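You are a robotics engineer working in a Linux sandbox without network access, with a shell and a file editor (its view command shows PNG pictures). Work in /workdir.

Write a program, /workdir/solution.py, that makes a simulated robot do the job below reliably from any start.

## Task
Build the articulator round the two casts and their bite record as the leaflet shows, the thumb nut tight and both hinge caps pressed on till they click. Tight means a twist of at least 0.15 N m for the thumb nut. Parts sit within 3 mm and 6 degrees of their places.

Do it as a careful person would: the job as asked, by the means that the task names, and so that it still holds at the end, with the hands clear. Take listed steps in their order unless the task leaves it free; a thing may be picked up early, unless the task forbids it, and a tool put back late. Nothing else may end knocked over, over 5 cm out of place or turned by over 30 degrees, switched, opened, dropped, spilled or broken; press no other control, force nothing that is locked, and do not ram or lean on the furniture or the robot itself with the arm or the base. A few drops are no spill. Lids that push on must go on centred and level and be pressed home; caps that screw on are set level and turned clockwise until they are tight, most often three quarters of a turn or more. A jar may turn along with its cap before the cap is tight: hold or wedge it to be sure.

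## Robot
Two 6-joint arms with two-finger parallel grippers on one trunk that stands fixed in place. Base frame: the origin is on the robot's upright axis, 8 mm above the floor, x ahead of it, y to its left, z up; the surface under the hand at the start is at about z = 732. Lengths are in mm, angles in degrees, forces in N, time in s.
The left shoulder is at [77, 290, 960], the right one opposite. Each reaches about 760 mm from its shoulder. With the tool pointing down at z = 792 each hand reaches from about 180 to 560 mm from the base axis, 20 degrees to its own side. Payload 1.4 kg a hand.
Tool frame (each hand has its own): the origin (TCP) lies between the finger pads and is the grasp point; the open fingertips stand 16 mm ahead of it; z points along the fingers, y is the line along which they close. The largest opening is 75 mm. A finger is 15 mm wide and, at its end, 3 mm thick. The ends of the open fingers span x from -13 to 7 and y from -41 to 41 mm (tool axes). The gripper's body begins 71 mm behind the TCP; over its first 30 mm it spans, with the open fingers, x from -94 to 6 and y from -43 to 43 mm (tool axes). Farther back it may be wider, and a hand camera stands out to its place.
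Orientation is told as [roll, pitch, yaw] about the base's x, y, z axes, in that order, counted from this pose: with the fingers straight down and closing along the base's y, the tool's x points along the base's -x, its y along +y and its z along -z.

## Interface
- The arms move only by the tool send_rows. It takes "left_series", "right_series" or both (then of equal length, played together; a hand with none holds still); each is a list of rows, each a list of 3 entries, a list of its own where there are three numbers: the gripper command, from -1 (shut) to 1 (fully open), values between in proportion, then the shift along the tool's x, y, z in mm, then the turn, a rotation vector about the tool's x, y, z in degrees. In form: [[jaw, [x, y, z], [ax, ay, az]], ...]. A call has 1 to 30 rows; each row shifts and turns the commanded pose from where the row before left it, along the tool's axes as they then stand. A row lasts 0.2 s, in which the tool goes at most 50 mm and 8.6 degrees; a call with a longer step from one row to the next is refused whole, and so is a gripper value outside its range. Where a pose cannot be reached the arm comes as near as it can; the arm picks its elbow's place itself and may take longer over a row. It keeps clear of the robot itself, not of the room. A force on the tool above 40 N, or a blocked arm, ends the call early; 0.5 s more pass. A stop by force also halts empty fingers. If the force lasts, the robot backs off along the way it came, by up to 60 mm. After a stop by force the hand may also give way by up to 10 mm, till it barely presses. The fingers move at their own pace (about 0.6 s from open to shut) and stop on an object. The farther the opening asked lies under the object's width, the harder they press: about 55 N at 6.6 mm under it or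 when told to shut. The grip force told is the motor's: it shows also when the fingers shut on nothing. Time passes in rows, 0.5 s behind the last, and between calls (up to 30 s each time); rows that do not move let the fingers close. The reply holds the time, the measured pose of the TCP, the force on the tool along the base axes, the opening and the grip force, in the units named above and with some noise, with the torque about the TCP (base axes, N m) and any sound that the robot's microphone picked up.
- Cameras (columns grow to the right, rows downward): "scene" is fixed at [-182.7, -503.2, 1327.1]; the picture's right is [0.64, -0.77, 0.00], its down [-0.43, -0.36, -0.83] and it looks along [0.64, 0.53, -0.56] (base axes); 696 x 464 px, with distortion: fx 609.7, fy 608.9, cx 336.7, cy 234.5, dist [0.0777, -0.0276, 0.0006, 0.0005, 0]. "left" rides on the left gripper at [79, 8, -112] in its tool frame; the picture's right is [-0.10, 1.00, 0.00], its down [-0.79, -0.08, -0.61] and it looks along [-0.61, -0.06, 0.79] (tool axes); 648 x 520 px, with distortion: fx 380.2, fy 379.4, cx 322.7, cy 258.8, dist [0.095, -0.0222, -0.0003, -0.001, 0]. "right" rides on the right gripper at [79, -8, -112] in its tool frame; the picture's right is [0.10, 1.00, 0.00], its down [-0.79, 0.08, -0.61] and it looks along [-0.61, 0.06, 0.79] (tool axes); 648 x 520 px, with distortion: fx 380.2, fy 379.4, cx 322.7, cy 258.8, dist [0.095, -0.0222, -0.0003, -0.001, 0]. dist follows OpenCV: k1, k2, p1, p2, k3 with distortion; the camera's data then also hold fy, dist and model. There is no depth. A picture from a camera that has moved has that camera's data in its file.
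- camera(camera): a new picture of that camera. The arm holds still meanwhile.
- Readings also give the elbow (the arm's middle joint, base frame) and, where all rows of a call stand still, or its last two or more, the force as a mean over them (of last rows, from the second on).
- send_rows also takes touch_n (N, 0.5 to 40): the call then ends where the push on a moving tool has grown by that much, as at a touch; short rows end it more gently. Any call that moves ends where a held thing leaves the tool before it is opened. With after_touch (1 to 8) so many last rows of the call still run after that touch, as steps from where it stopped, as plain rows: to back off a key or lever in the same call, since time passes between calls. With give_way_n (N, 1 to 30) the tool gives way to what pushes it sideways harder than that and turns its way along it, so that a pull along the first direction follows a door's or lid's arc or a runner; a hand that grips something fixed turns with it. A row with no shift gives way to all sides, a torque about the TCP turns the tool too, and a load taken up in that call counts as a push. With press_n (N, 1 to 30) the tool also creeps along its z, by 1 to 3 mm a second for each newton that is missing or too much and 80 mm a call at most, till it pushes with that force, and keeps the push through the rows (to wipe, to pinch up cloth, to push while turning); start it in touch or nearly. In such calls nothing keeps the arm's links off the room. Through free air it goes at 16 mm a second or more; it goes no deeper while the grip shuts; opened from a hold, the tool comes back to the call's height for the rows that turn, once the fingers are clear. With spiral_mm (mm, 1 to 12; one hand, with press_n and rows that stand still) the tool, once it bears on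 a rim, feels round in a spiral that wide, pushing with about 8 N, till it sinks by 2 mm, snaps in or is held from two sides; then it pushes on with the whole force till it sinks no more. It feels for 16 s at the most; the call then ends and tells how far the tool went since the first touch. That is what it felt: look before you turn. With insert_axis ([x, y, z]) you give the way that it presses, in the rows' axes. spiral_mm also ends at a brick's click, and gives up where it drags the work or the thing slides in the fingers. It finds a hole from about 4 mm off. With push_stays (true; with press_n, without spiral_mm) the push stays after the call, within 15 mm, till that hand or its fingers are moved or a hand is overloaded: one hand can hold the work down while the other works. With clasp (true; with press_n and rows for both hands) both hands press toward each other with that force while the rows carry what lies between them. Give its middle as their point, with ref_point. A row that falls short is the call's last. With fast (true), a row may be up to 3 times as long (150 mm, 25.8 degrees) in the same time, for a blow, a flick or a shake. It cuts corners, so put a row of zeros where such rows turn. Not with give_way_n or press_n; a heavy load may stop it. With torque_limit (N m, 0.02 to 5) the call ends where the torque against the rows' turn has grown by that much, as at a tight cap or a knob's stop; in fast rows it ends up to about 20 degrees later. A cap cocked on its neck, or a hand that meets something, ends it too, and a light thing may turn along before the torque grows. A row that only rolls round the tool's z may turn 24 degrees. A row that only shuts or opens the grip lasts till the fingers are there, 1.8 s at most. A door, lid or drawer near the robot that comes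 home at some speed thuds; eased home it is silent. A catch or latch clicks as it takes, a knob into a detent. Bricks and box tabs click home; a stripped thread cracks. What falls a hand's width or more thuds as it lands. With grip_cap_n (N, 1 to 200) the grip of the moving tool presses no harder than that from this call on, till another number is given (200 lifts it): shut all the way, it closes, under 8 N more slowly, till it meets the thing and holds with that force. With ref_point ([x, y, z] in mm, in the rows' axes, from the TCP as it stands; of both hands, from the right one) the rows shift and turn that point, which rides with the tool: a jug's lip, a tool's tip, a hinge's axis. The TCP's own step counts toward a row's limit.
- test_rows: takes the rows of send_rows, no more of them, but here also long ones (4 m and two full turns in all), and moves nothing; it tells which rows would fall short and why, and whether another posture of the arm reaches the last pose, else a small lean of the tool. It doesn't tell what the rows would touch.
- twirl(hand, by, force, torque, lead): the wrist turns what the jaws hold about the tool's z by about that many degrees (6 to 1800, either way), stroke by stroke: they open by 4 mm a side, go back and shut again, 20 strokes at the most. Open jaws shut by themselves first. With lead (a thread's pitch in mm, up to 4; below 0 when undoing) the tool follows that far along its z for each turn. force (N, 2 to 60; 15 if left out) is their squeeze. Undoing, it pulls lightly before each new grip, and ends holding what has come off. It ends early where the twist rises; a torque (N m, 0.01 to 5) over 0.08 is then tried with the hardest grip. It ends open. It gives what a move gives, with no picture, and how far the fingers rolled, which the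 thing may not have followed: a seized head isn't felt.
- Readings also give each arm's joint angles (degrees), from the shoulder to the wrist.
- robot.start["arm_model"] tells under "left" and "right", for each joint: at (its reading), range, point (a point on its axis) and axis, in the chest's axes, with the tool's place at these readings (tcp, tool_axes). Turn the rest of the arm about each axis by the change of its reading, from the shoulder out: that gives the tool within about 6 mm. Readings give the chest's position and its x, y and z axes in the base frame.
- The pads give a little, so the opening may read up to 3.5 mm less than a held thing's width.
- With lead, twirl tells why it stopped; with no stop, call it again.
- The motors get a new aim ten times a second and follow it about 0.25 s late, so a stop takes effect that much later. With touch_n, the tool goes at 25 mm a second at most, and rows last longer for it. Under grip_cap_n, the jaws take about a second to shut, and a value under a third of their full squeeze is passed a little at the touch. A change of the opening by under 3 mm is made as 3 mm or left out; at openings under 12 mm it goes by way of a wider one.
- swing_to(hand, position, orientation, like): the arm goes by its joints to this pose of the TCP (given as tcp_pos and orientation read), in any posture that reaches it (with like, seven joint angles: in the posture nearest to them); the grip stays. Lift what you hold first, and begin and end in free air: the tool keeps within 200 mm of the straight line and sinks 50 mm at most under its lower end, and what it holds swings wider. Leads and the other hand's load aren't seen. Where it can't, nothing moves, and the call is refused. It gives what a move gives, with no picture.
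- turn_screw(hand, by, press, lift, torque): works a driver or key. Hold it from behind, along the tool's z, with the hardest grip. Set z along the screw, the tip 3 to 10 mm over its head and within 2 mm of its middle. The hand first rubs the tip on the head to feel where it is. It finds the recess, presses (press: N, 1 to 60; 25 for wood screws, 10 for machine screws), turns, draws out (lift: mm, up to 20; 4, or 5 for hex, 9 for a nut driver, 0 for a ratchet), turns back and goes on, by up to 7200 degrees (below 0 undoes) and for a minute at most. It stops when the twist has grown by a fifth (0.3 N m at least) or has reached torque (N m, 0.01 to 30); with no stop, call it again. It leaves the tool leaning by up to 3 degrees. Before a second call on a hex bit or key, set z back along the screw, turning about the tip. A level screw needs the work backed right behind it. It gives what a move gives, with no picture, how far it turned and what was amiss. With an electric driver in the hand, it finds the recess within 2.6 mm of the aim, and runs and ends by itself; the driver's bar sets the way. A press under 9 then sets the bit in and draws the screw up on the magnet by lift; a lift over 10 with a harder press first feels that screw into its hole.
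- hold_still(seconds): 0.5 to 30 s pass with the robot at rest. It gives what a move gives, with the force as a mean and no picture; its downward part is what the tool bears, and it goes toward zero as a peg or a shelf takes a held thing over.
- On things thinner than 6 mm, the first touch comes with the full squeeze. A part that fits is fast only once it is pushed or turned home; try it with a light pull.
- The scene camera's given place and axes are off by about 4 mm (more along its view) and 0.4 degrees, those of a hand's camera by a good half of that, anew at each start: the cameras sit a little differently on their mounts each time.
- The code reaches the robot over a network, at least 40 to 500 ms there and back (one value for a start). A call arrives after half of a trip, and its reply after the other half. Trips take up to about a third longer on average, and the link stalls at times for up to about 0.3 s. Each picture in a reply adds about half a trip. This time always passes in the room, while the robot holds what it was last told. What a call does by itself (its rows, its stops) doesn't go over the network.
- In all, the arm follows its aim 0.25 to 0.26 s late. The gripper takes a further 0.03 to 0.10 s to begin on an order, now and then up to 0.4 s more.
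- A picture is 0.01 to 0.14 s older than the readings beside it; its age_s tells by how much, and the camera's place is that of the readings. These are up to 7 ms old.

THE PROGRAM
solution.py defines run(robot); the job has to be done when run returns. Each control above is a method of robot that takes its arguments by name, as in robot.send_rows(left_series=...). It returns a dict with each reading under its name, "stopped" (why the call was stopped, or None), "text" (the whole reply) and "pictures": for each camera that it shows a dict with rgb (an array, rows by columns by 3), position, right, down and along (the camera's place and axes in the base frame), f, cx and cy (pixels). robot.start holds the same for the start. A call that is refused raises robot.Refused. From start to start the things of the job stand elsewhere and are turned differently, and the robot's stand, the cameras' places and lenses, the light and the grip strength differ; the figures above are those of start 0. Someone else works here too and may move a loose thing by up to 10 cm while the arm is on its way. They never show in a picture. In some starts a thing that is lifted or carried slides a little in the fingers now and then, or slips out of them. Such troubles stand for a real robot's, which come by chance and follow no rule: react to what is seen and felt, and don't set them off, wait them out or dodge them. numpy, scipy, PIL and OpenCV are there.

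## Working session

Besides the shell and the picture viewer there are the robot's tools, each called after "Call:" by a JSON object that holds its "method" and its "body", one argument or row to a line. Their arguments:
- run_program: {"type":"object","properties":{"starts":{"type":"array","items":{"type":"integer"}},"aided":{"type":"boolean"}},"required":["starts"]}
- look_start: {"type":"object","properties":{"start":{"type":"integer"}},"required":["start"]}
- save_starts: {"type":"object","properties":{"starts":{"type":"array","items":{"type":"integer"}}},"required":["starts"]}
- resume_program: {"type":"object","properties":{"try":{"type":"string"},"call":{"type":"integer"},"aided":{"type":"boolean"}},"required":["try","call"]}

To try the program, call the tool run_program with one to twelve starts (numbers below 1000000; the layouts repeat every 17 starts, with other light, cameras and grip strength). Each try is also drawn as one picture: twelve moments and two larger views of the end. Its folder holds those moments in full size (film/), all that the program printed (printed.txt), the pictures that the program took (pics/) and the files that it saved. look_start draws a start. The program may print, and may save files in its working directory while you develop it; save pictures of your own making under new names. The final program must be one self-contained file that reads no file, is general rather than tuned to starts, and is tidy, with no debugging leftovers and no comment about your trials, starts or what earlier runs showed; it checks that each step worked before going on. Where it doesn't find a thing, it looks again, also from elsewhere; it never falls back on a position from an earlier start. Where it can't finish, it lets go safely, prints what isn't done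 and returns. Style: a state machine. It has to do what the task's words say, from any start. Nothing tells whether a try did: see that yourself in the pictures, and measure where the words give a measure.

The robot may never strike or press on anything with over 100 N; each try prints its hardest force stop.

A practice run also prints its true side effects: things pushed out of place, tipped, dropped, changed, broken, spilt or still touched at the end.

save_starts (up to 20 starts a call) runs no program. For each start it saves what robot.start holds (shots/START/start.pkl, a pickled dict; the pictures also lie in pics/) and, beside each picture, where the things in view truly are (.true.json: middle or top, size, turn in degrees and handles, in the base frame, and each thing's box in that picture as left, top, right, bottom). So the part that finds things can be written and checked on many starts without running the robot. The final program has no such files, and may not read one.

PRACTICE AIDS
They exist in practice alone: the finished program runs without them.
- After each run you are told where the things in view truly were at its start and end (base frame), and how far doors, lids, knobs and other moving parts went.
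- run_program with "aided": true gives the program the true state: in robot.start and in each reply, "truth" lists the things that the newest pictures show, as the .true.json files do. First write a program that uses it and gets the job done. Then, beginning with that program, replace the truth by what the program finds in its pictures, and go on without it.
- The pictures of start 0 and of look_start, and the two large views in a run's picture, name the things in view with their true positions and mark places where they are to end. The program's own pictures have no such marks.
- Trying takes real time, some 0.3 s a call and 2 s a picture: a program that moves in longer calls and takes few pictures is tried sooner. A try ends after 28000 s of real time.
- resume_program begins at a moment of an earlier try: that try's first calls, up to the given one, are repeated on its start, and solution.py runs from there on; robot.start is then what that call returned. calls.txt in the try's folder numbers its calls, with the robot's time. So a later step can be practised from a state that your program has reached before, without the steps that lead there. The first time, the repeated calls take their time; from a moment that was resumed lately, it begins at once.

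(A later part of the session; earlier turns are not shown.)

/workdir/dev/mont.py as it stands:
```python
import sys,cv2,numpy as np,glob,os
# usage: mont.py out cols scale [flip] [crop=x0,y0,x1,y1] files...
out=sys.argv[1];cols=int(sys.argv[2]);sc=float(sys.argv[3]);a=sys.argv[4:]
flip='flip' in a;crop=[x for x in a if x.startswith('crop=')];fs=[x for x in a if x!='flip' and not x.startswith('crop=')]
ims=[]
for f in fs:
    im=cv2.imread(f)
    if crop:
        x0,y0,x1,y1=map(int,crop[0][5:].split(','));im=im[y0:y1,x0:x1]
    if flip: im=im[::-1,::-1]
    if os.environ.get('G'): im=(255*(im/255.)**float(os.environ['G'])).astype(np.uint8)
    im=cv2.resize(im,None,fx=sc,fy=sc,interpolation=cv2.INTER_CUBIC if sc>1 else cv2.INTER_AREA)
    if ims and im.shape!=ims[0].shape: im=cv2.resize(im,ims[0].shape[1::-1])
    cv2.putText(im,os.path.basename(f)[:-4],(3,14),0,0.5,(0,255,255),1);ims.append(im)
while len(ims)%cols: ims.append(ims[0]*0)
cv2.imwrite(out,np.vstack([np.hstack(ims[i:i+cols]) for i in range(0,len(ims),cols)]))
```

View /workdir/start0/pics/000_scene.png

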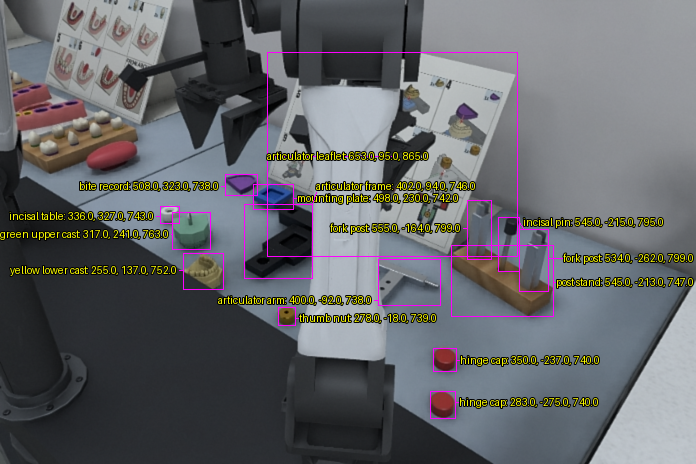

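```bash
cd /workdir && sed -n 606,720p runs/015_start0/log.txt | cut -c1-250
```

```text
CARRY arm #395 t=725 cpu=20
    follow #396 l 12 [332.  14. 878.] q [ 50.  26.  95.  50. 110.  58.] err [-0.28  0.55 -0.31  0.05 -0.24 -0.01] load [-0.16 -0.12 -0.52 -0.13  0.25 -0.24] fr [0.24 1.33 1.03 0.56 0.56 0.45]
    follow #397 l 7 [310. 160. 890.] q [ 33.  -3. 129.  36. 103.  34.] err [ 0.14 -0.5   0.57  0.21 -0.03  0.18] load [-0.24  0.15 -0.83 -0.25  0.26 -0.34] fr [0.26 1.26 0.95 0.59 0.56 0.48]
    follow #398 l 9 [428.  95. 890.] q [ 31.  25.  95.  41. 102.  32.] err [-0.02  0.55 -0.38  0.18 -0.08 -0.13] load [-0.23 -0.15 -0.63 -0.34  0.26 -0.3 ] fr [0.26 1.17 0.89 0.56 0.56 0.47]
INSERT arm #398 t=735 cpu=20
  look #399 p71 l 0.3s ffra 96/24, llea 91/49, ssta 98/34, brec 82/21, ucas 92/37, lpos 83/92, rpos 80/74, aarm 88/63
      surprise frame [ 1.44  0.42  0.26  0.11 -0.17  0.06]
      surprise arm [-0.32  0.18  0.24  0.01  0.03 -0.1 ]
      to target [-0.04 -1.65 38.69 -0.02  0.18 -0.43]
    creep #401 [ 3.8 -1.7  3.1 -0.4 -0.7  0.3] -> [-1.1 -0.4  0.7 -0.1  0.5  0.2] dq [-0.04 -0.33  0.01 -1.02  0.34 -0.03] F [ 1.6 -1.7 -1.5]
  look #402 p72 l 0.3s ffra 94/25, llea 90/47, ssta 98/30, brec 86/23, ucas 93/58, lpos 78/92, rpos 85/73, aarm 92/62
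      surprise frame [-0.44 -0.68 -0.21 -0.05  0.05 -0.11]
      surprise arm [-0.25  0.04  0.23 -0.03  0.06 -0.05]
      to target [ 1.91  0.52 26.88 -0.16 -0.92 -0.12]
    creep #403 [-1.4 -0.9  0.1 -0.1  0.5  0.1] -> [-0.6  0.4  0.2  0.3  0.3  0.3] dq [ 0.03 -0.01  0.04  0.05 -0.62 -0.  ] F [-0.1  0.2 -1.1]
    creep #404 [-0.6  0.4  0.2  0.3  0.3  0.3] -> [ 0.1 -0.1  0.4  0.2  0.2  0.3] dq [0.02 0.02 0.02 0.17 0.08 0.03] F [ 0.1  0.8 -2.6]
    creep #405 [-0.5  0.3 -3.7  0.4  0.5  0.3] -> [ 0.4 -0.2  0.4  0.1  0.   0.3] dq [-0.02  0.66 -0.02  0.01  0.03 -0.03] F [ 0.5 -0.9 -0.5] push 0.0 h 22.56
    creep #406 [ 0.4 -0.2 -5.   0.1  0.   0.3] -> [-1.1  0.7 -2.8  0.2  0.2  0.3] dq [ 0.07  0.4  -0.06 -0.58 -0.    0.01] F [-1.7  0.8 -0.4] push 0.0 h 20.38
    creep #407 [-1.1  0.7 -5.   0.2  0.2  0.3] -> [ 0.   0.  -0.4  0.1 -0.1  0.3] dq [-0.01  0.31  0.64 -0.63 -0.02 -0.02] F [-0.9  0.6 -0.6] push 0.0 h 15.79
    creep #408 [ 0.   0.  -5.   0.1 -0.1  0.3] -> [-0.2  0.2 -2.2  0.2  0.2  0.3] dq [-0.05  0.04  0.68 -1.    0.03 -0.01] F [ 0.7  0.5 -1.2] push 0.0 h 13.01
    creep #409 [-0.2  0.2 -5.   0.2  0.2  0.3] -> [-0.4  0.3 -2.2  0.1  0.   0.3] dq [ 0.01  0.42  0.02 -0.27  0.01  0.02] F [-0.4  0.7 -1.4] push 0.0 h 10.18
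    creep #410 [-0.4  0.3 -5.   0.1  0.   0.3] -> [ 0.3 -0.1 -0.9 -0.1 -0.4  0.3] dq [-0.03  0.61 -0.02 -0.11 -0.01 -0.01] F [-0.5 -0.9 -0.7] push 0.0 h 6.06
    creep #411 [ 0.3 -0.1 -5.  -0.1 -0.4  0.3] -> [ 0.8 -0.4 -1.3 -0.  -0.2  0.3] dq [-0.   -0.04  1.   -1.22 -0.01  0.07] F [ 0.7 -0.1 -1.3] push 0.0 h 2.32
    creep #412 [ 0.8 -0.4 -3.3 -0.  -0.2  0.3] -> [ 0.4 -0.2 -3.2  0.  -0.1  0.3] dq [ 0.01  0.07 -0.   -0.11  0.03  0.  ] F [-1.1 -0.6 -0.2] push 0.0 h 2.18
    creep #413 [ 0.4 -0.2 -3.2  0.  -0.1  0.3] -> [ 0.5 -0.3 -2.6 -0.  -0.2  0.3] dq [ 0.03  0.08 -0.03  0.02  0.02 -0.03] F [-1.5  1.1  1.9] push 2.5 h 1.62
    creep #414 [ 0.5 -0.3 -2.6 -0.  -0.2  0.3] -> [ 0.6 -0.3 -2.3 -0.  -0.2  0.3] dq [ 0.01  0.04 -0.    0.02 -0.01 -0.04] F [-3.3  2.9  4.4] push 5.0 h 1.33
RELEASE arm #415 t=762 cpu=21
    jaws #416 (42.0,) 41.80 0.1 F [-0.5  0.4 -0.6]
    follow #417 l 5 [430.  94. 887.] q [ 31.  24.  96.  39. 102.  32.] err [ 0.05 -0.45 -0.23 -0.48 -0.01 -0.02] load [-0.23  0.04 -0.82  0.02  0.26 -0.23] fr [0.26 1.11 0.77 0.65 0.54 0.48]
VERIFY arm #417 t=766 cpu=21
  look #418 p73 l 0.3s ffra 92/28, llea 91/51, ssta 98/33, !brec 49/25, ucas 89/75, lpos 81/84, rpos 75/66, aarm 88/72
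      surprise frame [-0.35  0.13 -0.27  0.08 -0.   -0.03]
      surprise arm [-1.4   0.07 -0.83 -0.78 -0.69  0.1 ]
    seat error [ 1.12 -1.19  0.98 -0.85 -0.54 -0.21]
CHOOSE arm #418 t=766 cpu=21
PLAN thumb nut #418 t=766 cpu=21
    left Grip(width=24, low=3, x=0.0, yaw=0.0, cost=0.0) tilt -0 cost 0.8 
APPROACH thumb nut #418 t=766 cpu=21
    jaws #419 (40.0,) 41.80 0.0 F [-0.2  0.3 -1.1]
    follow #420 l 5 [381. 124. 890.] q [ 32.  12. 112.  35. 103.  33.] err [-0.16 -0.19 -0.39  0.02  0.09 -0.02] load [-0.17  0.15 -0.61  0.01  0.26 -0.23] fr [0.27 1.08 0.83 0.66 0.54 0.49]
    follow #421 l 8 [250.  35. 871.] q [55. 26. 98. 59. 90. -1.] err [ 0.05 -0.49  0.57 -0.37  0.1   0.07] load [-0.2   0.42 -0.92  0.21  0.2  -0.27] fr [0.26 1.16 0.91 0.71 0.56 0.5 ]
    follow #422 l 8 [286. -18. 779.] q [55. 47. 85. 50. 90. -1.] err [ 0.2  -0.   -0.26 -0.36  0.11  0.24] load [-0.2   0.42 -0.78  0.41  0.2  -0.27] fr [0.26 1.16 0.87 0.66 0.56 0.5 ]
  look #423 p74 l 0.1s tnut 71/99
      surprise thumb nut [ 0.49 -1.21  0.98 -0.19 -0.09 -0.01]
GRIP thumb nut #423 t=776 cpu=22
    follow #424 l 5 [284. -15. 755.] q [55. 49. 87. 46. 90. -1.] err [ 0.14 -0.37  0.51 -0.2   0.17 -0.01] load [-0.2   0.62 -0.94  0.52  0.15 -0.27] fr [0.26 1.21 0.83 0.63 0.57 0.5 ]
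  look #425 p75 l 0.1s tnut 66/99
      surprise thumb nut [-0.37 -0.24  0.27 -0.03  0.05 -0.01]
    creep #426 [ 0.7 -0.4 -6.   0.   0.2  0. ] -> [ 1.1  0.2  0.6 -0.   0.1  0.1] dq [ 0.11  0.93 -0.04 -0.84  0.14  0.07] F [-1.2  1.9 -0.5]
    creep #427 [ 1.1  0.2  0.6 -0.   0.1  0.1] -> [ 0.2 -0.2  0.6 -0.2  0.4  0.1] dq [-0.01 -0.03  0.02 -0.05  0.35 -0.01] F [-0.6 -0.1  0.1]
    jaws #428 (0, 25) 25.00 20.7 F [-1.6  0.8 -0.1]
LIFT thumb nut #428 t=786 cpu=22
    follow #429 l 5 [283. -14. 769.] q [56. 48. 86. 49. 90. -1.] err [-0.01  0.63 -0.08 -0.04 -0.05 -0.05] load [-0.2   0.24 -0.92  0.53  0.15 -0.27] fr [0.26 1.3  0.82 0.64 0.57 0.5 ]
  look #430 p76 l 0.1s tnut 66/83
      surprise thumb nut [ 0.21 -0.16  0.39 -0.07  0.18 -0.  ]
      to target [-137.07 -110.23  -92.58    0.72   -0.03  -15.83]
CARRY thumb nut #430 t=788 cpu=22
    follow #431 l 9 [249.  34. 878.] q [56. 25. 96. 61. 90. -2.] err [-0.05 -0.37 -0.09  0.33  0.1  -0.19] load [-0.2   0.45 -0.87  0.35  0.15 -0.27] fr [0.26 1.24 0.83 0.59 0.57 0.5 ]
    follow #432 l 7 [367. 126. 888.] q [ 31.  30.  87.  65.  89. -10.] err [-0.15  0.23 -0.08 -0.   -0.14 -0.33] load [-0.12  0.32 -0.82  0.35  0.19 -0.08] fr [0.24 1.21 0.82 0.59 0.56 0.45]
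    follow #433 l 7 [418.  95. 891.] q [ 31.  44.  64.  74.  89. -10.] err [ 0.03 -0.66  0.7  -0.37 -0.15 -0.16] load [-0.12  0.68 -1.21  0.55  0.19 -0.08] fr [0.24 1.31 0.93 0.64 0.56 0.45]
INSERT thumb nut #433 t=797 cpu=22
  look #434 p77 l 0.5s ffra 91/38, itab 92/53, mpla 72/38, lcas 93/42, brec 93/38, ucas 90/51, lpos 87/87, rpos 71/23, aarm 67/79, tnut 77/83, lcap 99/100
      surprise frame [-0.03 -0.17 -0.02  0.    0.01 -0.07]
      surprise thumb nut [-0.18  0.12  0.26  0.58  0.61  0.  ]
      to target [-1.97 -2.08 30.01  0.16  0.32 -0.33]
    follow #435 l 3 [417.  97. 872.] q [ 31.  44.  68.  70.  89. -10.] err [ 0.25 -0.04  0.92 -0.44  0.01  0.  ] load [-0.2   0.69 -1.71  0.79  0.19 -0.08] fr [0.26 1.3  0.79 0.58 0.56 0.45]
    creep #436 [ 3.6  0.3  4.  -0.3 -0.5  0.3] -> [ 0.6  0.   0.8 -0.  -0.1  0. ] dq [-0.25  0.05 -0.82  0.4  -0.02  0.07] F [ 0.4 -0.4 -1.3]
  look #437 p78 l 0.4s ffra 87/38, itab 90/57, mpla 75/37, lcas 96/44, brec 93/39, ucas 90/48, lpos 88/85, rpos 77/30, aarm 69/71, tnut 76/83, lcap 99/100
      surprise frame [ 0.74 -0.09  0.17 -0.04 -0.09  0.08]
      surprise thumb nut [-0.09  0.1   0.17  0.21  0.21  0.  ]
      to target [-0.31 -0.75 14.55 -0.    0.01 -0.13]
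    creep #438 [ 0.9  0.3  0.6 -0.2 -0.4  0.1] -> [ 0.5 -0.5  0.5 -0.5 -0.3  0.1] dq [0.1  0.02 0.03 0.03 0.44 0.03] F [-1.3  0.8 -0.7]
    creep #439 [-0.2 -0.1 -3.6 -0.2  0.1  0.1] -> [-1.2  0.5 -3.3 -0.1  0.3  0.1] dq [-0.06 -0.01  0.04 -0.35 -0.08 -0.03] F [ 0.5 -0.2 -1.2] push 0.0 h 14.34
    creep #440 [-1.2  0.5 -5.  -0.1  0.3  0.1] -> [-2.9  1.5 -1.9  0.2  0.8  0.1] dq [ 0.01  0.04  0.59 -1.14 -0.08 -0.  ] F [ 0.1  0.4 -0.6] push 2.5 h 11.28
    creep #441 [-2.9  1.5 -5.   0.2  0.8  0.1] -> [-2.9  1.5 -4.5  0.1  0.8  0.1] dq [ 0.02  0.02  0.08 -0.08  0.04  0.01] F [ 1.  -0.8  4.6] push 0.0 h 10.77
    creep #442 [-2.9  1.5 -5.   0.1  0.8  0.1] -> [-2.8  1.4 -4.5  0.1  0.7  0.1] dq [ 0.07  0.06  0.02 -0.01  0.04  0.04] F [0.5 0.6 6.3] push 2.5 h 10.26
    creep #443 [-2.8  1.4 -5.   0.1  0.7  0.1] -> [-2.7  1.4 -4.7  0.1  0.7  0.2] dq [-0.04  0.04 -0.02  0.01 -0.09 -0.02] F [-0.1 -0.1  7.8] push 5.0 h 10.00
  look #445 p79 l 0.4s ffra 93/36, itab 92/44, mpla 73/37, lcas 95/49, brec 93/39, ucas 86/50, lpos 88/86, rpos 72/31, aarm 69/74, tnut 66/83, lcap 99/100
      surprise frame [-0.43  0.11 -0.2   0.03  0.06  0.06]
      surprise thumb nut [-0.06  0.04  0.08  0.03  0.1   0.  ]
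      to target [ 4.21 -2.46 12.69 -0.23 -0.86 -0.22]
    creep #446 [-3.6  2.   2.5 -0.   0.5  0.2] -> [-0.9  0.3  1.7 -0.3 -0.1  0.2] dq [-0.02 -0.13  0.13  0.66  0.08 -0.  ] F [ 3.1 -1.2  0. ]
    creep #447 [-0.9  0.3  1.7 -0.3 -0.1  0.2] -> [ 0.9 -0.8  1.3 -0.6 -0.5  0.2] dq [ 0.03 -0.01 -0.02  0.47 -0.01 -0.04] F [ 1.1 -0.1 -0.6]
    creep #448 [ 0.9 -0.8  1.3 -0.6 -0.5  0.2] -> [ 0.3 -0.4  1.4 -0.5 -0.3  0.2] dq [-0.04 -0.   -0.02 -0.2  -0.02  0.03] F [ 1.3 -0.1 -1.1]
    creep #449 [ 0.3 -0.4  1.4 -0.5 -0.3  0.2] -> [ 0.2 -0.4  0.9 -0.5 -0.3  0.2] dq [-0.02 -0.08  0.04 -0.   -0.02 -0.01] F [ 2.1 -1.8 -1.1]
    creep #450 [-0.5  0.  -3.3 -0.2  0.1  0.2] -> [-0.6  0.1 -0.1 -0.2  0.2  0.3] dq [ 0.03  0.09  0.71 -0.85  0.01  0.02] F [ 0.2  0.6 -0.5] push 0.0 h 11.06
    creep #451 [-0.6  0.1 -5.  -0.2  0.2  0.3] -> [-0.9  0.3 -1.8 -0.1  0.4  0.3] dq [ 0.06 -0.01  0.7  -0.89  0.04 -0.03] F [-2.1  0.4 -0.6] push 0.0 h 7.89
    creep #452 [-0.9  0.3 -5.  -0.1  0.4  0.3] -> [-0.3 -0.1 -2.5 -0.2  0.1  0.3] dq [ 0.02  0.39 -0.01  0.01 -0.02  0.01] F [-0.4  0.   1.5] push 0.0 h 5.35
    creep #453 [-0.3 -0.1 -5.  -0.2  0.1  0.3] -> [-0.4 -0.  -4.6 -0.2  0.1  0.3] dq [-0.05 -0.06  0.1  -0.14 -0.07  0.03] F [ 2.1 -1.7  4.3] push 0.0 h 4.94
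    creep #454 [-0.4 -0.  -5.  -0.2  0.1  0.3] -> [-0.5  0.1 -4.3 -0.1  0.2  0.3] dq [ 0.01 -0.13  0.28 -0.32 -0.02  0.  ] F [ 3.7 -2.3  5.6] push 2.5 h 4.27
    creep #455 [-0.5  0.1 -5.  -0.1  0.2  0.3] -> [-0.9  0.4 -4.8 -0.1  0.3  0.3] dq [ 0.05  0.12  0.   -0.11  0.01 -0.03] F [ 1.2 -1.1  9.6] push 5.0 h 4.06
RELEASE thumb nut #456 t=833 cpu=24
    jaws #457 (40.0,) 39.80 0.0 F [-0.2  0.5 -0.8]
    follow #458 l 6 [420.  97. 897.] q [ 31.  42.  64.  73.  90. -10.] err [-0.03 -0.55  0.39 -0.3   0.   -0.07] load [-0.21  0.5  -1.76  0.82  0.18 -0.08] fr [0.27 1.35 0.91 0.59 0.56 0.45]
TIGHTEN thumb nut #458 t=837 cpu=24
    jaws #459 (40.0,) 39.80 0.0 F [ 2.1 -0.8 -0.5]
    follow #460 l 4 [420.  97. 891.] q [30. 36. 76. 62. 89.  1.] err [-0.03  0.05 -0.24  0.21 -0.14 -0.24] load [-0.2   0.47 -1.63  0.7   0.23  0.05] fr [0.26 1.36 0.94 0.62 0.55 0.48]
  look #461 p80 l 0.4s ffra 93/31, ssta 94/31, mpla 76/37, lcas 96/42, brec 95/36, ucas 89/59, lpos 85/84, rpos 61/53, aarm 72/70, tnut 86/99
      surprise frame [ 0.4   0.15 -0.02  0.06 -0.03 -0.22]
      surprise thumb nut [ 0.23  0.22  0.63  0.45  0.71 -0.22]
      NUT [ 1.8 -0.5  4.9  0.5  0.5 -0.3] [ 1.6 -0.4  0.2 -1.2 -0.2 -0.7]
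    follow #462 l 3 [419.  97. 872.] q [30. 37. 79. 58. 89.  1.] err [ 0.03 -0.06  0.05  0.06 -0.08  0.12] load [-0.2   0.49 -1.66  0.67  0.26  0.01] fr [0.26 1.37 0.93 0.63 0.55 0.47]
    follow #463 l 15 [421.  95. 870.] q [ 27.  34.  83.  67.  98. 110.] err [-0.03  0.13 -0.51  0.44 -0.02 -0.34] load [-0.2   0.42 -1.38  0.43  0.26  0.2 ] fr [0.26 1.39 1.01 0.57 0.55 0.52]
  look #464 p81 l 0.5s ffra 89/40, itab 93/100, mpla 77/42, lcas 90/60, brec 87/43, ucas 72/48, rpos 77/81, aarm 71/72, tnut 86/100
      surprise frame [-1.14 -0.66  0.52 -0.07  0.17 -0.7 ]
      surprise thumb nut [-1.1  -0.94  0.98 -0.86  0.22 -0.7 ]
      NUT [ 1.5 -0.8  5.4 -0.3  0.5 -0.3] [ 1.3 -0.7  0.3 -0.9 -0.3 -0.5]
    creep #465 [-1.  -0.7 -0.6 -0.2 -0.1  0.3] -> [ 0.8 -1.1 -0.4 -0.2 -0.5  0.3] dq [-0.02  0.    0.09  0.34 -0.35  0.04] F [-1.9  0.6 -0.1]
    jaws #466 (0, 12) 25.80 10.1 F [-0.9  0.8  0. ]
    follow #468 l 28 [419.  99. 870.] q [  32.   33.   86.   66.   82. -108.] err [-0.06 -0.19  0.12 -0.55  0.09  0.3 ] load [-0.2   0.42 -1.38  0.37  0.19  0.2 ] fr [0.26 1.39 1.01 0.55 0.57 0.52]
    jaws #470 (40.0,) 39.80 0.1 F [-0.7  1.1 -0.8]
  SETBACK AttributeError("'Thing' object has no attribute 'fastened'")
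Traceback (most recent call last):
  File "solution.py", line 1901, in run
    JOB.run()
```

```bash
cd /workdir && python3 dev/mont.py /tmp/m.png 2 0.8 runs/015_start0/v0418.jpg runs/015_start0/v0437.jpg runs/015_start0/v0461.jpg runs/015_start0/v0464.jpg; cat runs/015_start0/printed.txt | tail -40; ls runs/015_start0/film
```

```text
Traceback (most recent call last):
  File "solution.py", line 1901, in run
    JOB.run()
    ~~~~~~~^^
  File "solution.py", line 1519, in run
    state = state()
  File "solution.py", line 1877, in g
    try: out = f(s)
               ~^^^
  File "solution.py", line 1713, in tighten
    if nut.fastened:
       ^^^^^^^^^^^^
AttributeError: 'Thing' object has no attribute 'fastened'

calls 470 pics 81 clock 864 cpu 25
00_0s.png
01_43s.png
02_66s.png
03_101s.png
04_145s.png
05_211s.png
06_268s.png
07_371s.png
08_514s.png
09_669s.png
10_747s.png
11_864s.png
```

View /tmp/m.png

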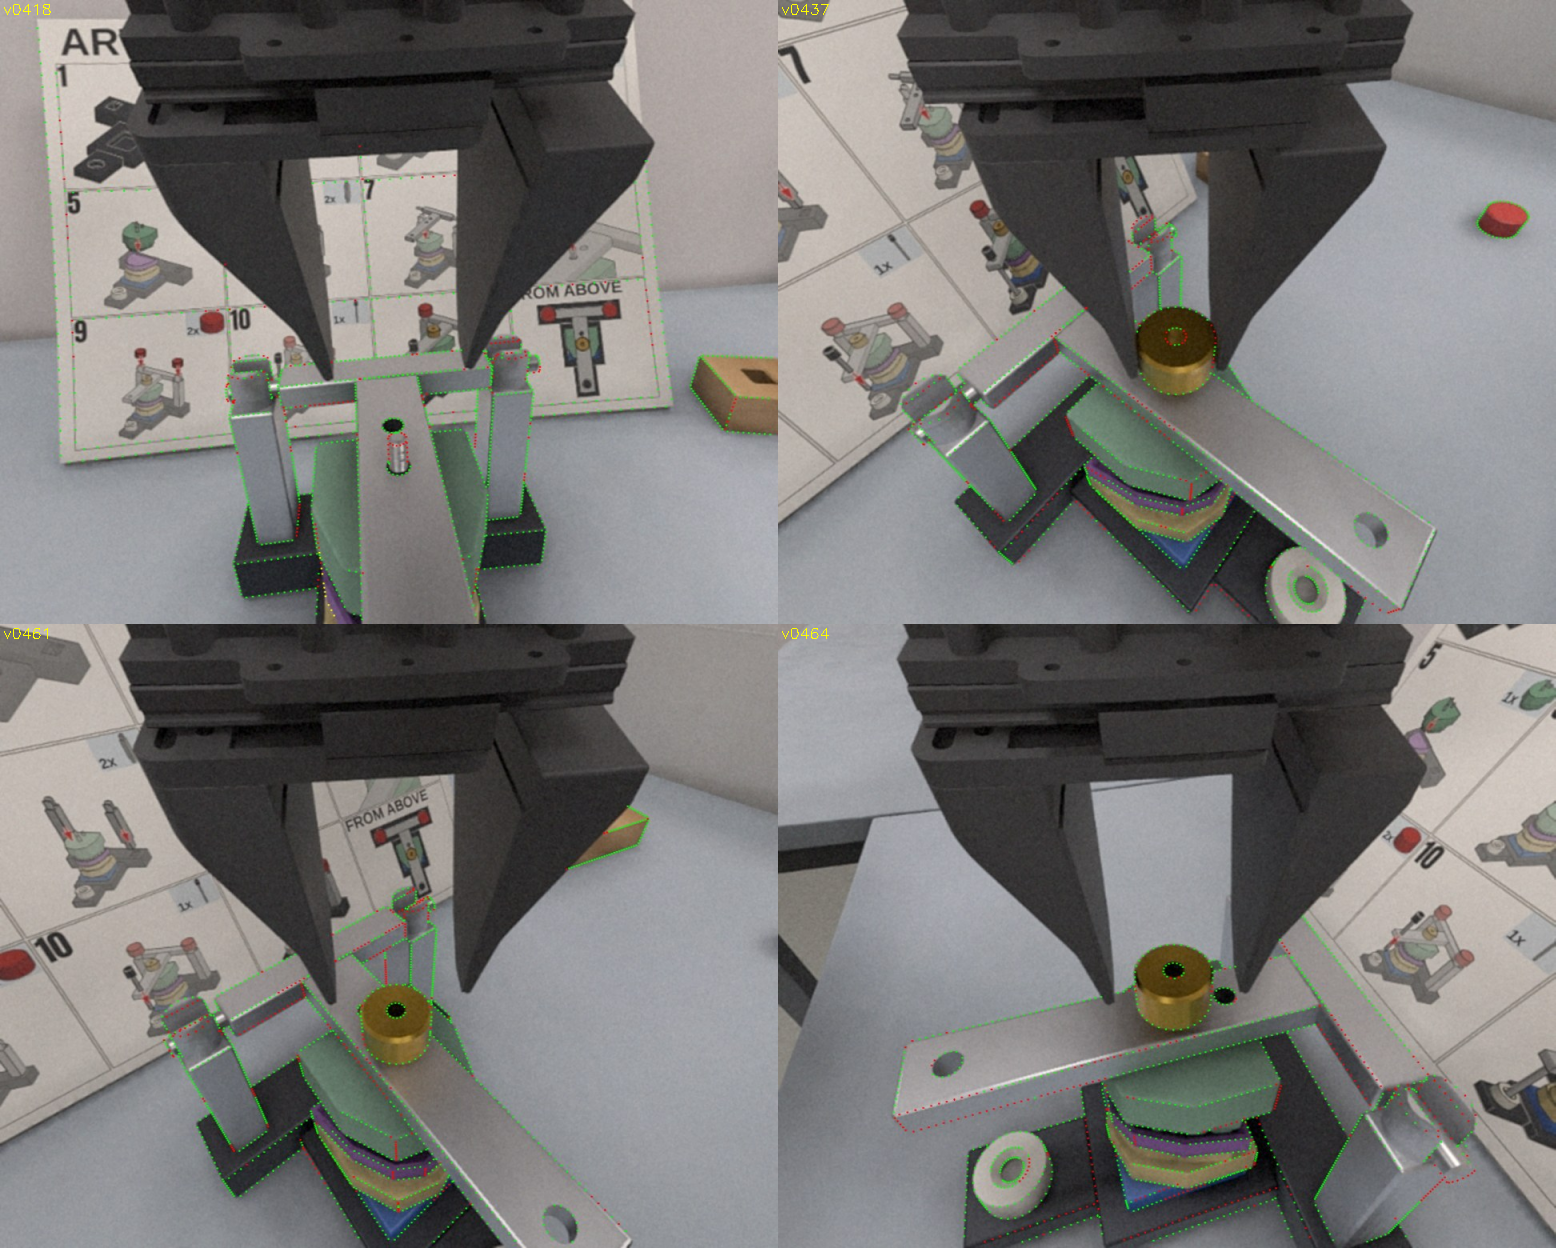

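```bash
cd /workdir && awk '/^INSERT right post/{p=1} p' runs/015_start1/log.txt | cut -c1-230 | head -60; grep -n "seat error" runs/015_start1/log.txt
```

```text
INSERT right post #362 t=650 cpu=17
  look #363 p59 r 0.3s llea 93/49, ssta 97/25, ucas 78/57, lpos 81/38, rpos 76/88
      surprise right post [-0.03 -0.    0.04 -0.01  0.04 -0.06]
      to target [ 0.53  0.02 36.23 -0.19 -0.27  0.72]
    creep #364 [  0.6   0.8 -12.1   0.5  -0.1  -0.7] -> [ 1.6  2.1  1.5  0.5 -0.3  0.1] dq [ 0.02  0.84  1.66 -2.07  0.45  0.76] F [-0.6 -0.3  0.4]
  look #365 p60 r 0.3s llea 92/43, ssta 91/29, ucas 67/62, lpos 71/25, rpos 75/88
      surprise right post [ 0.   -0.    0.04  0.   -0.01 -0.04]
      to target [-0.14 -1.44 22.5  -0.2  -0.16 -0.14]
    creep #366 [ 1.3  2.3  1.7  0.5 -0.2  0.1] -> [-0.6  0.1  0.9  0.1  0.1  0.1] dq [-0.   -0.01 -0.05 -0.52 -0.3  -0.08] F [-0.2  0.7 -0.9]
    creep #367 [-0.6  0.1  0.9  0.1  0.1  0.1] -> [-0.6  0.1  0.9  0.   0.1  0.1] dq [ 0.   -0.02  0.01  0.05 -0.01 -0.02] F [-0.1 -0.9  0. ]
    creep #368 [-0.6  0.1  0.9  0.   0.1  0.1] -> [-0.5  0.2  0.9  0.1  0.1  0.1] dq [-0.    0.02 -0.02  0.05 -0.    0.01] F [-1.5 -0.8 -1.4]
    creep #369 [-1.6 -0.7 -4.3 -0.2  0.5  0.1] -> [-1.5 -0.6 -3.5 -0.2  0.4  0.1] dq [-0.02  0.13 -0.03 -0.02 -0.02 -0.03] F [-2.  -0.3 -0.4] push 0.0 h 22.54
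    creep #370 [-1.5 -0.6 -5.  -0.2  0.4  0.1] -> [-0.4  0.6  6.   0.3 -0.2  0.2] dq [ 0.02  1.28  0.04 -0.56  0.22  0.03] F [-0.6 -1.8 -0.5] push 2.5 h 11.56
    creep #371 [-0.4  0.6 -5.   0.3 -0.2  0.2] -> [-1.2 -0.  -3.   0.1  0.1  0.2] dq [ 0.02 -0.02  0.59 -0.92 -0.12 -0.02] F [ 0.  -0.4  0.1] push 0.0 h 9.59
    creep #372 [-1.2 -0.  -5.   0.1  0.1  0.2] -> [-0.9  0.  -2.6  0.   0.1  0.2] dq [-0.03 -0.03  0.59 -0.67 -0.07  0.01] F [ 0.6  0.5 -1.2] push 0.0 h 7.22
    creep #373 [-0.9  0.  -5.   0.   0.1  0.2] -> [-1.   0.  -0.9 -0.   0.2  0.2] dq [-0.02  0.27  0.6  -0.91 -0.01 -0.06] F [-2.3 -0.8 -0.2] push 0.0 h 3.16
    creep #374 [-1.   0.  -4.2 -0.   0.2  0.2] -> [-1.2 -0.1 -3.9  0.   0.1  0.2] dq [-0.01  0.18 -0.34  0.25  0.02 -0.03] F [-1.9 -0.8  0.4] push 0.0 h 2.92
    creep #375 [-1.2 -0.1 -3.9  0.   0.1  0.2] -> [-0.6  0.1 -2.9  0.   0.   0.1] dq [-0.02 -0.06  0.26 -0.21 -0.12 -0.01] F [0.1 0.1 6.2] push 2.5 h 1.85
    creep #376 [-0.6  0.1 -2.9  0.   0.   0.1] -> [-0.8  0.1 -3.   0.   0.   0.1] dq [-0.01 -0.05  0.01 -0.05  0.11 -0.03] F [-3.1 -2.5 -0.1] push 0.0 h 1.96
    creep #377 [-0.8  0.1 -3.   0.   0.   0.1] -> [-0.7  0.1 -2.9  0.   0.   0.1] dq [0.06 0.07 0.01 0.05 0.03 0.01] F [-2.1 -1.4  3.6] push 2.5 h 1.90
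    creep #378 [-0.7  0.1 -2.9  0.   0.   0.1] -> [-0.4  0.5 -2.2  0.1 -0.1  0.1] dq [-0.04  0.1  -0.04  0.04 -0.06 -0.08] F [-2.9 -0.4  5.5] push 5.0 h 1.18
  look #380 p61 r 0.3s ffra 91/20, llea 93/37, ssta 95/31, lcas 96/20, brec 99/25, ucas 57/69, rpos 75/82
      surprise frame [ 0.48 -0.19 -0.34  0.04  0.05  0.19]
      surprise right post [-0.08 -0.01  0.02 -0.    0.02 -0.02]
      to target [ 0.34 -0.03  3.08 -0.02 -0.14 -0.3 ]
    creep #381 [ 1.   1.   3.5  0.3 -0.2  0.3] -> [ 0.6  0.7  2.7  0.2 -0.1  0.3] dq [-0.02 -0.07 -0.07  0.03  0.01 -0.07] F [ 1.5  0.7 -1.8]
    creep #382 [ 0.6  0.7  2.7  0.2 -0.1  0.3] -> [ 0.5  0.7  2.7  0.2 -0.1  0.3] dq [ 0.01  0.01 -0.01 -0.01  0.05  0.  ] F [ 2.   2.5 -0.9]
    creep #383 [ 0.5  0.7  2.7  0.2 -0.1  0.3] -> [ 0.5  0.7  2.7  0.2 -0.1  0.3] dq [ 0.   -0.02  0.02  0.   -0.08  0.05] F [ 1.5  1.5 -1.4]
    creep #384 [ 0.5  0.7  2.7  0.2 -0.1  0.3] -> [ 0.5  0.7  2.6  0.2 -0.1  0.3] dq [-0.01 -0.01 -0.    0.01 -0.02 -0.  ] F [ 2.4  1.2 -2. ]
    creep #385 [ 0.5  0.7  2.6  0.2 -0.1  0.3] -> [ 0.5  0.7  2.6  0.2 -0.1  0.4] dq [-0.01  0.01 -0.01  0.02 -0.07  0.01] F [ 0.8 -0.6 -0.7]
    creep #386 [ 0.5  0.7  2.6  0.2 -0.1  0.4] -> [ 0.4  0.6  1.4  0.1 -0.1  0.4] dq [-0.   -0.15 -0.    0.07  0.02 -0.07] F [ 1.7  0.3 -2.1]
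    creep #387 [-0.9 -0.3 -3.8 -0.1  0.3  0.4] -> [-0.9 -0.1 -3.5 -0.2  0.2  0.4] dq [-0.06  0.12  0.02 -0.02 -0.12 -0.04] F [-0.5  0.  -0.3] push 0.0 h 4.96
    creep #388 [-0.9 -0.1 -5.  -0.2  0.2  0.4] -> [ 0.3  0.  -2.9 -0.1 -0.1  0.3] dq [-0.01  0.17  0.08 -0.01 -0.18 -0.04] F [-2.8 -1.6  2.1] push 2.5 h 2.86
    creep #389 [ 0.3  0.  -3.9 -0.1 -0.1  0.3] -> [ 0.2  0.1 -3.9 -0.1 -0.1  0.3] dq [ 0.03 -0.07 -0.05 -0.01  0.2   0.07] F [-0.4  0.1 -0.1] push 0.0 h 2.93
    creep #390 [ 0.2  0.1 -3.9 -0.1 -0.1  0.3] -> [ 0.3  0.2 -3.7 -0.1 -0.1  0.3] dq [-0.02  0.1   0.02  0.01 -0.01 -0.02] F [-1.6 -1.   0.8] push 2.5 h 2.66
    creep #391 [ 0.3  0.2 -3.7 -0.1 -0.1  0.3] -> [ 0.6  0.5 -2.8 -0.  -0.2  0.3] dq [-0.01  0.09  0.01 -0.02 -0.1  -0.11] F [-1.6 -2.2  4.1] push 5.0 h 1.82
  look #393 p62 r 0.3s ffra 93/20, llea 93/38, ssta 95/30, brec 99/25, ucas 57/69, rpos 76/82
      surprise frame [ 0.4  -0.02  0.01  0.03 -0.01 -0.19]
      surprise right post [-0.06 -0.01  0.01 -0.01  0.03 -0.02]
      to target [ 0.   -0.01  3.12  0.1   0.03 -0.13]
    creep #394 [ 2.2  1.   3.9  0.2 -0.4  0.1] -> [ 1.6  0.6  2.8  0.1 -0.3  0.1] dq [-0.   -0.09 -0.09  0.06  0.06 -0.04] F [ 0.1  1.4 -1.3]
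    creep #395 [ 1.6  0.6  2.8  0.1 -0.3  0.1] -> [ 1.5  0.6  2.7  0.1 -0.3  0.2] dq [-0.01 -0.   -0.01 -0.   -0.   -0.  ] F [ 2.4  1.8 -1.2]
    creep #396 [ 1.5  0.6  2.7  0.1 -0.3  0.2] -> [ 1.4  0.7  1.7  0.  -0.2  0.1] dq [-0.01 -0.13  0.06  0.04 -0.09 -0.06] F [ 0.9  0.9 -2. ]
    creep #397 [ 1.4  0.7  1.7  0.  -0.2  0.1] -> [ 1.5  0.8  1.9  0.1 -0.2  0.1] dq [ 0.02  0.04  0.02 -0.01  0.02 -0.02] F [-0.5 -0.3 -1.9]
    creep #398 [ 1.5  0.8  1.9  0.1 -0.2  0.1] -> [ 1.5  0.8  1.9  0.1 -0.2  0.2] dq [ 0.01  0.   -0.   -0.    0.02 -0.  ] F [-1.6 -0.6 -0.6]
    creep #399 [ 1.5  0.8  1.9  0.1 -0.2  0.2] -> [ 1.5  0.8  1.9  0.1 -0.2  0.2] dq [-0.01  0.01 -0.01 -0.01 -0.   -0.  ] F [ 0.   0.9 -1.3]
    creep #400 [ 0.2 -0.1 -3.3 -0.2  0.1  0.2] -> [ 0.3 -0.  -3.  -0.2  0.1  0.2] dq [-0.02  0.08  0.   -0.02 -0.02  0.  ] F [-0.1  1.1 -1. ] push 0.0 h 4.87
    creep #401 [ 0.3 -0.  -5.  -0.2  0.1  0.2] -> [ 0.9  0.5 -3.2 -0.1  0.   0.2] dq [-0.    0.08  0.24 -0.23 -0.01 -0.02] F [-1.3 -1.4  2. ] push 2.5 h 3.08
    creep #402 [ 0.9  0.5 -4.1 -0.1  0.   0.2] -> [ 0.7  0.3 -3.9 -0.2  0.1  0.2] dq [ 0.02 -0.08  0.07 -0.13  0.01  0.02] F [-2.6 -2.4 -1. ] push 0.0 h 2.90
    creep #403 [ 0.7  0.3 -3.9 -0.2  0.1  0.2] -> [ 0.7  0.3 -3.7 -0.1  0.1  0.2] dq [ 0.02  0.12 -0.07  0.04  0.   -0.01] F [-2.7 -0.9  1.9] push 2.5 h 2.69
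    creep #404 [ 0.7  0.3 -3.7 -0.1  0.1  0.2] -> [ 1.   0.4 -2.9 -0.1 -0.   0.2] dq [ 0.01  0.08  0.03  0.01 -0.08  0.03] F [-0.9 -0.2  4.8] push 5.0 h 1.89
  look #406 p63 r 0.3s ffra 92/20, llea 92/38, ssta 95/30, brec 99/25, ucas 56/69, rpos 75/82
      surprise frame [ 0.26 -0.01 -0.01  0.01 -0.01 -0.22]
      surprise right post [-0.05 -0.01  0.02 -0.01  0.02 -0.01]
      to target [ 0.25  0.    3.17  0.22 -0.07 -0.01]
    creep #407 [ 0.1  1.   4.2  0.1 -0.3  0. ] -> [-0.1  0.8 -1.2 -0.1 -0.1  0. ] dq [-0.   -0.57 -0.2   0.58  0.01 -0.08] F [ 1.3  1.  -1.3]
    creep #408 [-0.1  0.8 -1.2 -0.1 -0.1  0. ] -> [-0.   0.9 -1.1 -0.1 -0.1  0. ] dq [ 0.05  0.02  0.05 -0.05 -0.04  0.03] F [-1.4 -1.4 -2.3]
    creep #409 [-0.   0.9 -1.1 -0.1 -0.1  0. ] -> [-0.1  0.8 -1.  -0.1 -0.1  0. ] dq [-0.01 -0.02  0.04 -0.06 -0.03 -0.02] F [ 0.2  0.6 -0.6]
    creep #410 [-0.1  0.8 -1.  -0.1 -0.1  0. ] -> [-0.2  0.7 -1.2 -0.1 -0.1  0. ] dq [-0.05  0.03 -0.07  0.05  0.04  0.03] F [ 1.4  1.4 -0.7]
    creep #411 [-1.5 -0.3 -6.3 -0.4  0.3  0. ] -> [-1.3 -0.1 -6.  -0.4  0.2  0.1] dq [ 0.02  0.09  0.07 -0.03  0.04 -0.  ] F [-1.8 -1.7  0.7] push 0.0 h 8.22
111:    seat error [ 0.71 -0.27  0.12  0.02  0.03  0.05]
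172:    seat error [ 0.13  0.18  0.47  0.02 -0.2  -0.25]
224:    seat error [ 0.91 -0.11  0.31 -0.18 -0.3   0.08]
274:    seat error [ 0.52 -0.23  0.41 -0.   -0.38  0.21]
323:    seat error [ 2.44 -1.19 -0.12 -0.34 -0.01  0.16]
493:    seat error [ 0.95  0.29  0.24  0.09 -0.51  0.04]
```

```bash
cd /workdir && awk '/^PLAN incisal/{p=1} p' runs/015_start4/log.txt | cut -c1-230 | head -75
```

```text
PLAN incisal table #33 t=58 cpu=4
    left Grip(width=30, low=10, x=0.0, yaw=0.0, cost=0.0) tilt 46 cost 4.0 
APPROACH incisal table #33 t=58 cpu=4
    follow #34 r 6 [ 318. -392. 1015.] q [-20. -13. 108.  60.  90.   0.] err [-0.03 -0.01  0.08 -0.4  -0.17  0.13] load [ 0.09  0.21 -0.14 -0.03  0.07  0.04] fr [0.35 1.11 0.77 0.72 0.62 0.69]
    jaws #35 (46.0,) 46.00 0.0 F [ 0.5 -0.4  0.3]
    follow #36 l 18 [653. 387. 827.] q [-12.  55.  67.  17.  72. -18.] err [-0.13 -0.11  0.19  0.12  0.08  0.15] load [ 0.02  0.29 -0.19 -0.19 -0.19 -0.09] fr [0.38 0.98 0.88 0.69 0.74 0.59]
    follow #37 l 3 [655. 387. 792.] q [-12.  59.  68.  12.  72. -18.] err [-0.16  0.34 -0.6   0.61 -0.01 -0.02] load [ 0.02  0.11  0.14 -0.53 -0.19 -0.09] fr [0.38 0.94 0.97 0.79 0.74 0.59]
  look #38 p15 l 0.1s itab 91/99
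      surprise incisal table [ 0.86  1.38 -2.17  0.08  0.19  0.05]
GRIP incisal table #38 t=70 cpu=4
    creep #39 [ 1.1 -2.8 -3.8  0.1 -0.1 -0.4] -> [-0.9  1.1 -1.7  0.1  0.3  0.1] dq [ 0.39  0.36  0.06 -0.83 -0.09 -0.02] F [-1.9 -1.2  0.2]
    follow #40 l 5 [657. 383. 769.] q [-12.  62.  69.   8.  72. -18.] err [-0.11 -0.32  0.16 -0.43 -0.05  0.08] load [-0.01  0.33  0.14 -0.24 -0.19 -0.09] fr [0.37 1.01 0.97 0.71 0.74 0.59]
  look #41 p16 l 0.1s itab 78/100
      surprise incisal table [-0.07  0.19 -0.3   0.02  0.16  0.03]
    creep #42 [-1.7  1.  -8.3 -0.   0.7  0.1] -> [ 0.3  0.6  0.2 -0.1  0.1 -0.1] dq [ 0.09  0.88  0.05 -0.37  0.33  0.04] F [-1.   0.2 -0.1]
    jaws #43 (0, 25.0) 30.20 21.7 F [-1.8 -0.7  1.2]
LIFT incisal table #43 t=80 cpu=4
    follow #44 l 5 [651. 382. 769.] q [-11.  61.  69.  11.  72. -18.] err [ 0.04  1.46  0.22 -0.49 -0.04  0.03] load [-0.01 -0.22  0.07  0.01 -0.14 -0.09] fr [0.37 1.16 0.99 0.78 0.75 0.59]
  look #45 p17 l 0.1s itab 71/86
      surprise incisal table [-0.77  0.37  0.03  1.51  2.72 -0.  ]
      to target [259.88 281.49  -1.17   1.2    4.21  16.38]
CARRY incisal table #45 t=83 cpu=5
    follow #46 l 7 [590. 372. 835.] q [-12.  41.  90.  10.  72. -18.] err [ 0.16  0.3   0.06 -0.04  0.09  0.03] load [-0.06 -0.38  0.04  0.03 -0.17 -0.1 ] fr [0.38 1.2  0.98 0.79 0.76 0.59]
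    follow #47 l 16 [369. 118. 878.] q [ 30.  -2. 149. -20.  90.  -0.] err [ 0.09 -0.71 -0.17  0.95 -0.15 -0.11] load [-0.11  0.01  0.13 -0.5  -0.08 -0.04] fr [0.37 1.09 1.01 0.93 0.78 0.61]
    follow #48 l 6 [383. 110. 788.] q [ 30.  22. 145. -33.  90.   0.] err [ 0.04  0.84  0.13 -0.74  0.05  0.04] load [-0.11 -0.45  0.06 -0.09 -0.08 -0.04] fr [0.37 0.97 1.03 0.82 0.78 0.61]
INSERT incisal table #48 t=94 cpu=5
  look #49 p18 l 0.5s ffra 52/74, !llea 49/29, ssta 86/73, itab 76/90, lpos 67/40, rpos 85/82, aarm 68/73, !tnut 44/71, lcap 98/38, rcap 71/54, ipin 82/63
      surprise frame [-2.1   0.07 -2.17 -0.82  0.58  0.47]
      surprise incisal table [-0.14  0.11  0.01  0.19  0.17  0.  ]
      to target [ 0.81  1.43 19.68  1.21 -0.21 -0.32]
    follow #50 l 3 [381. 109. 781.] q [ 30.  25. 146. -37.  89.   1.] err [-0.06 -0.44  0.34  0.4  -0.23 -0.13] load [-0.09 -0.21 -0.05 -0.31 -0.01  0.  ] fr [0.36 1.04 1.   0.88 0.76 0.62]
    creep #51 [ 2.9  0.1 -0.4 -0.  -0.3  0.2] -> [1.2 0.3 0.3 0.1 0.1 0. ] dq [ 0.08  0.49 -0.02 -0.9   0.38 -0.01] F [-1.4 -0.3  2.6]
  look #52 p19 l 0.4s ffra 65/72, !llea 40/28, ssta 96/61, itab 76/88, lpos 70/38, rpos 84/82, aarm 76/73, !tnut 49/62, lcap 84/31, rcap 92/36, ipin 83/62
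      surprise frame [ 0.41 -0.96  1.    0.02 -0.08 -0.33]
      surprise incisal table [-0.07  0.07  0.04  0.15  0.13 -0.01]
      to target [-0.54 -0.27  8.64 -0.17 -0.24  0.35]
    creep #53 [ 1.9 -0.5  1.3 -0.  -0.2 -0.4] -> [ 1.4 -0.7  1.1  0.  -0.1 -0.4] dq [-0.16  0.06 -0.04 -0.09 -0.19 -0.04] F [-1.7  0.4  1.1]
    creep #54 [ 1.4 -0.7  1.1  0.  -0.1 -0.4] -> [ 1.3 -0.7  1.   0.  -0.1 -0.4] dq [-0.01 -0.   -0.02  0.    0.   -0.01] F [-0.7  0.2  2.2]
    creep #55 [ 1.3 -0.7  1.   0.  -0.1 -0.4] -> [ 1.3 -0.7  1.   0.1 -0.1 -0.4] dq [ 0.01 -0.02 -0.    0.   -0.    0.01] F [-1.9  0.8  1.3]
    creep #56 [ 1.3 -0.7  1.   0.1 -0.1 -0.4] -> [ 1.2 -0.6  0.9  0.1 -0.1 -0.4] dq [-0.01  0.01 -0.01 -0.    0.   -0.  ] F [-0.9 -0.1  2.3]
    creep #57 [ 1.2 -0.6  0.9  0.1 -0.1 -0.4] -> [ 1.1 -0.6  0.9  0.1 -0.1 -0.4] dq [-0.03 -0.02  0.    0.   -0.02 -0.01] F [-0.9  1.1  0.7]
    creep #58 [ 1.1 -0.6  0.9  0.1 -0.1 -0.4] -> [ 1.  -0.6  0.8  0.1 -0.1 -0.4] dq [-0.01  0.01 -0.   -0.03  0.   -0.  ] F [-1.3  0.5  1.3]
    creep #59 [-0.4  0.2 -3.1  0.3  0.3 -0.4] -> [-0.5  0.3 -3.1  0.5  0.5 -0.4] dq [ 0.03  0.1   0.16 -0.4   0.03  0.  ] F [-3.6  1.1  4.6] push 0.0 h 9.12
    creep #60 [-0.5  0.3 -5.   0.5  0.5 -0.4] -> [-1.2  0.8 -4.6  0.7  0.9 -0.4] dq [ 0.03  0.39  0.24 -1.1   0.02 -0.03] F [-5.4  3.6  9. ] push 2.5 h 8.69
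    creep #61 [-1.2  0.8 -5.   0.7  0.9 -0.4] -> [-1.1  1.  -4.1  0.7  0.7 -0.3] dq [ 0.02  0.19 -0.17  0.13 -0.13 -0.07] F [-5.4  3.8 10.8] push 5.0 h 7.83
  look #63 p20 l 0.4s ffra 61/69, llea 52/29, ssta 96/62, itab 83/94, lpos 72/41, rpos 83/79, aarm 77/73, tnut 52/63, lcap 84/31, rcap 92/36, ipin 83/65
      surprise frame [ 0.43  0.33  0.64 -0.09  0.    0.16]
      surprise incisal table [-2.85  2.34  1.37  3.66  2.82 -0.  ]
      to target [-1.55  0.37  9.21  2.87  1.92  0.16]
    follow #64 l 4 [383. 109. 779.] q [ 29.  27. 148. -48.  87.   2.] err [ 0.06 -0.11  0.54 -0.23  0.03  0.01] load [-0.11 -0.11 -0.35 -1.11  0.05  0.  ] fr [0.37 1.06 0.92 0.96 0.78 0.62]
    creep #65 [ 2.8 -0.4  0.6 -0.  -0.2  0.1] -> [1.7 0.1 0.3 0.2 0.1 0. ] dq [ 0.03  0.25 -0.02 -0.6   0.21  0.01] F [-2.7  1.6  3.1]
    creep #66 [1.7 0.1 0.3 0.2 0.1 0. ] -> [-0.6  1.1 -0.9  0.5  0.8 -0. ] dq [ 0.04  0.31  0.04 -1.09  0.07  0.  ] F [-2.9  1.5  2.4]
    creep #67 [-0.6  1.1 -0.9  0.5  0.8 -0. ] -> [-0.5  1.1 -0.8  0.5  0.8 -0. ] dq [-0.01  0.02  0.   -0.   -0.   -0.01] F [-1.3  1.3  1.3]
    creep #68 [-0.5  1.1 -0.8  0.5  0.8 -0. ] -> [-0.5  1.1 -0.8  0.5  0.8 -0. ] dq [-0.02  0.   -0.01  0.   -0.   -0.01] F [-1.9  0.3  0.3]
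    creep #69 [-0.5  1.1 -0.8  0.5  0.8 -0. ] -> [-0.9  0.6 -0.8  0.4  0.8 -0.2] dq [ 0.03 -0.   -0.    0.    0.2   0.01] F [-0.6 -0.5  0.7]
  look #70 p21 l 0.4s !ffra 54/73, llea 54/32, ssta 97/56, !itab 43/96, lpos 68/66, rpos 83/80, aarm 78/71, tnut 60/100, rcap 99/36, ipin 89/78
      to target [ 2.13 -0.93 10.12 -0.44 -1.23  0.18]
  SETBACK Setback('it is not seen in the fingers')
RECOVER incisal table #70 t=130 cpu=6
  look #71 p22 l 0.4s !ffra 49/72, llea 54/32, ssta 97/56, !itab 43/96, lpos 67/66, rpos 83/80, aarm 77/71, tnut 60/100, rcap 99/36, ipin 94/78
      to target [ 2.19 -0.93 10.09 -0.43 -1.24  0.18]
    jaws #72 (40,) 39.80 0.0 F [-0.1 -0.2 -0.2]
    follow #73 l 6 [392. 104. 814.] q [ 29.  20. 148. -41.  88.   2.] err [-0.01  0.11 -0.5  -1.01  0.11 -0.  ] load [-0.11 -0.12 -0.18 -0.18  0.26  0.  ] fr [0.37 1.1  0.87 0.99 0.84 0.62]
SEARCH incisal table #73 t=135 cpu=7
    jaws #74 (75.0,) 74.90 0.0 F [-0.5  0.5 -1.9]
    follow #75 l 3 [395. 103. 844.] q [ 29.  13. 147. -34.  88.   1.] err [ 0.07 -0.39 -0.21 -0.47  0.04 -0.  ] load [-0.11  0.09 -0.12  0.08  0.26  0.  ] fr [0.37 1.04 0.85 0.99 0.84 0.62]
    follow #76 l 20 [ 331.   93. 1004.] q [ 37.  14.  82.  75. 100.  37.] err [-0.22  0.1   0.19  0.05  0.27 -0.3 ] load [ 0.01  0.06 -0.22  0.05  0.11  0.17] fr [0.4  1.03 0.88 0.98 0.8  0.66]
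  look #77 p23 l 0.4s ffra 91/100, llea 79/43, ssta 95/74, mpla 94/31, lcas 95/99, ucas 70/53, lpos 78/90, rpos 84/62, aarm 56/83, tnut 98/99, !rcap 28/72, ipin 95/85
      surprise frame [ 1.07 -1.27  0.66 -0.04 -0.16 -0.21]
    follow #78 l 4 [ 382.   60. 1009.] q [ 40.  17.  79.  64. 108.  38.] err [-0.24  0.55 -0.53  0.17 -0.03  0.12] load [ 0.14 -0.25  0.07 -0.04  0.13  0.17] fr [0.44 0.94 0.8  0.99 0.81 0.66]
  look #79 p24 l 0.3s ffra 94/56, llea 75/75, ssta 95/59, lcas 95/100, lpos 79/90, rpos 83/37, tnut 98/99, ipin 92/85
      surprise frame [ 1.12  0.14  0.78  0.01 -0.15 -0.02]
    follow #80 l 5 [290.  79. 990.] q [38. 18. 81. 83. 91. 39.] err [ 0.04 -0.31  0.39  0.23  0.08  0.24] load [ 0.12 -0.14 -0.15 -0.17  0.09  0.04] fr [0.44 0.97 0.74 0.96 0.82 0.63]
  look #82 p25 l 0.3s ffra 90/100, llea 82/23, ssta 93/40, mpla 95/29, brec 98/21, ucas 71/100, rpos 73/43, aarm 54/80, tnut 88/38
      surprise frame [-0.93 -0.9  -0.24 -0.09  0.11 -0.11]
```

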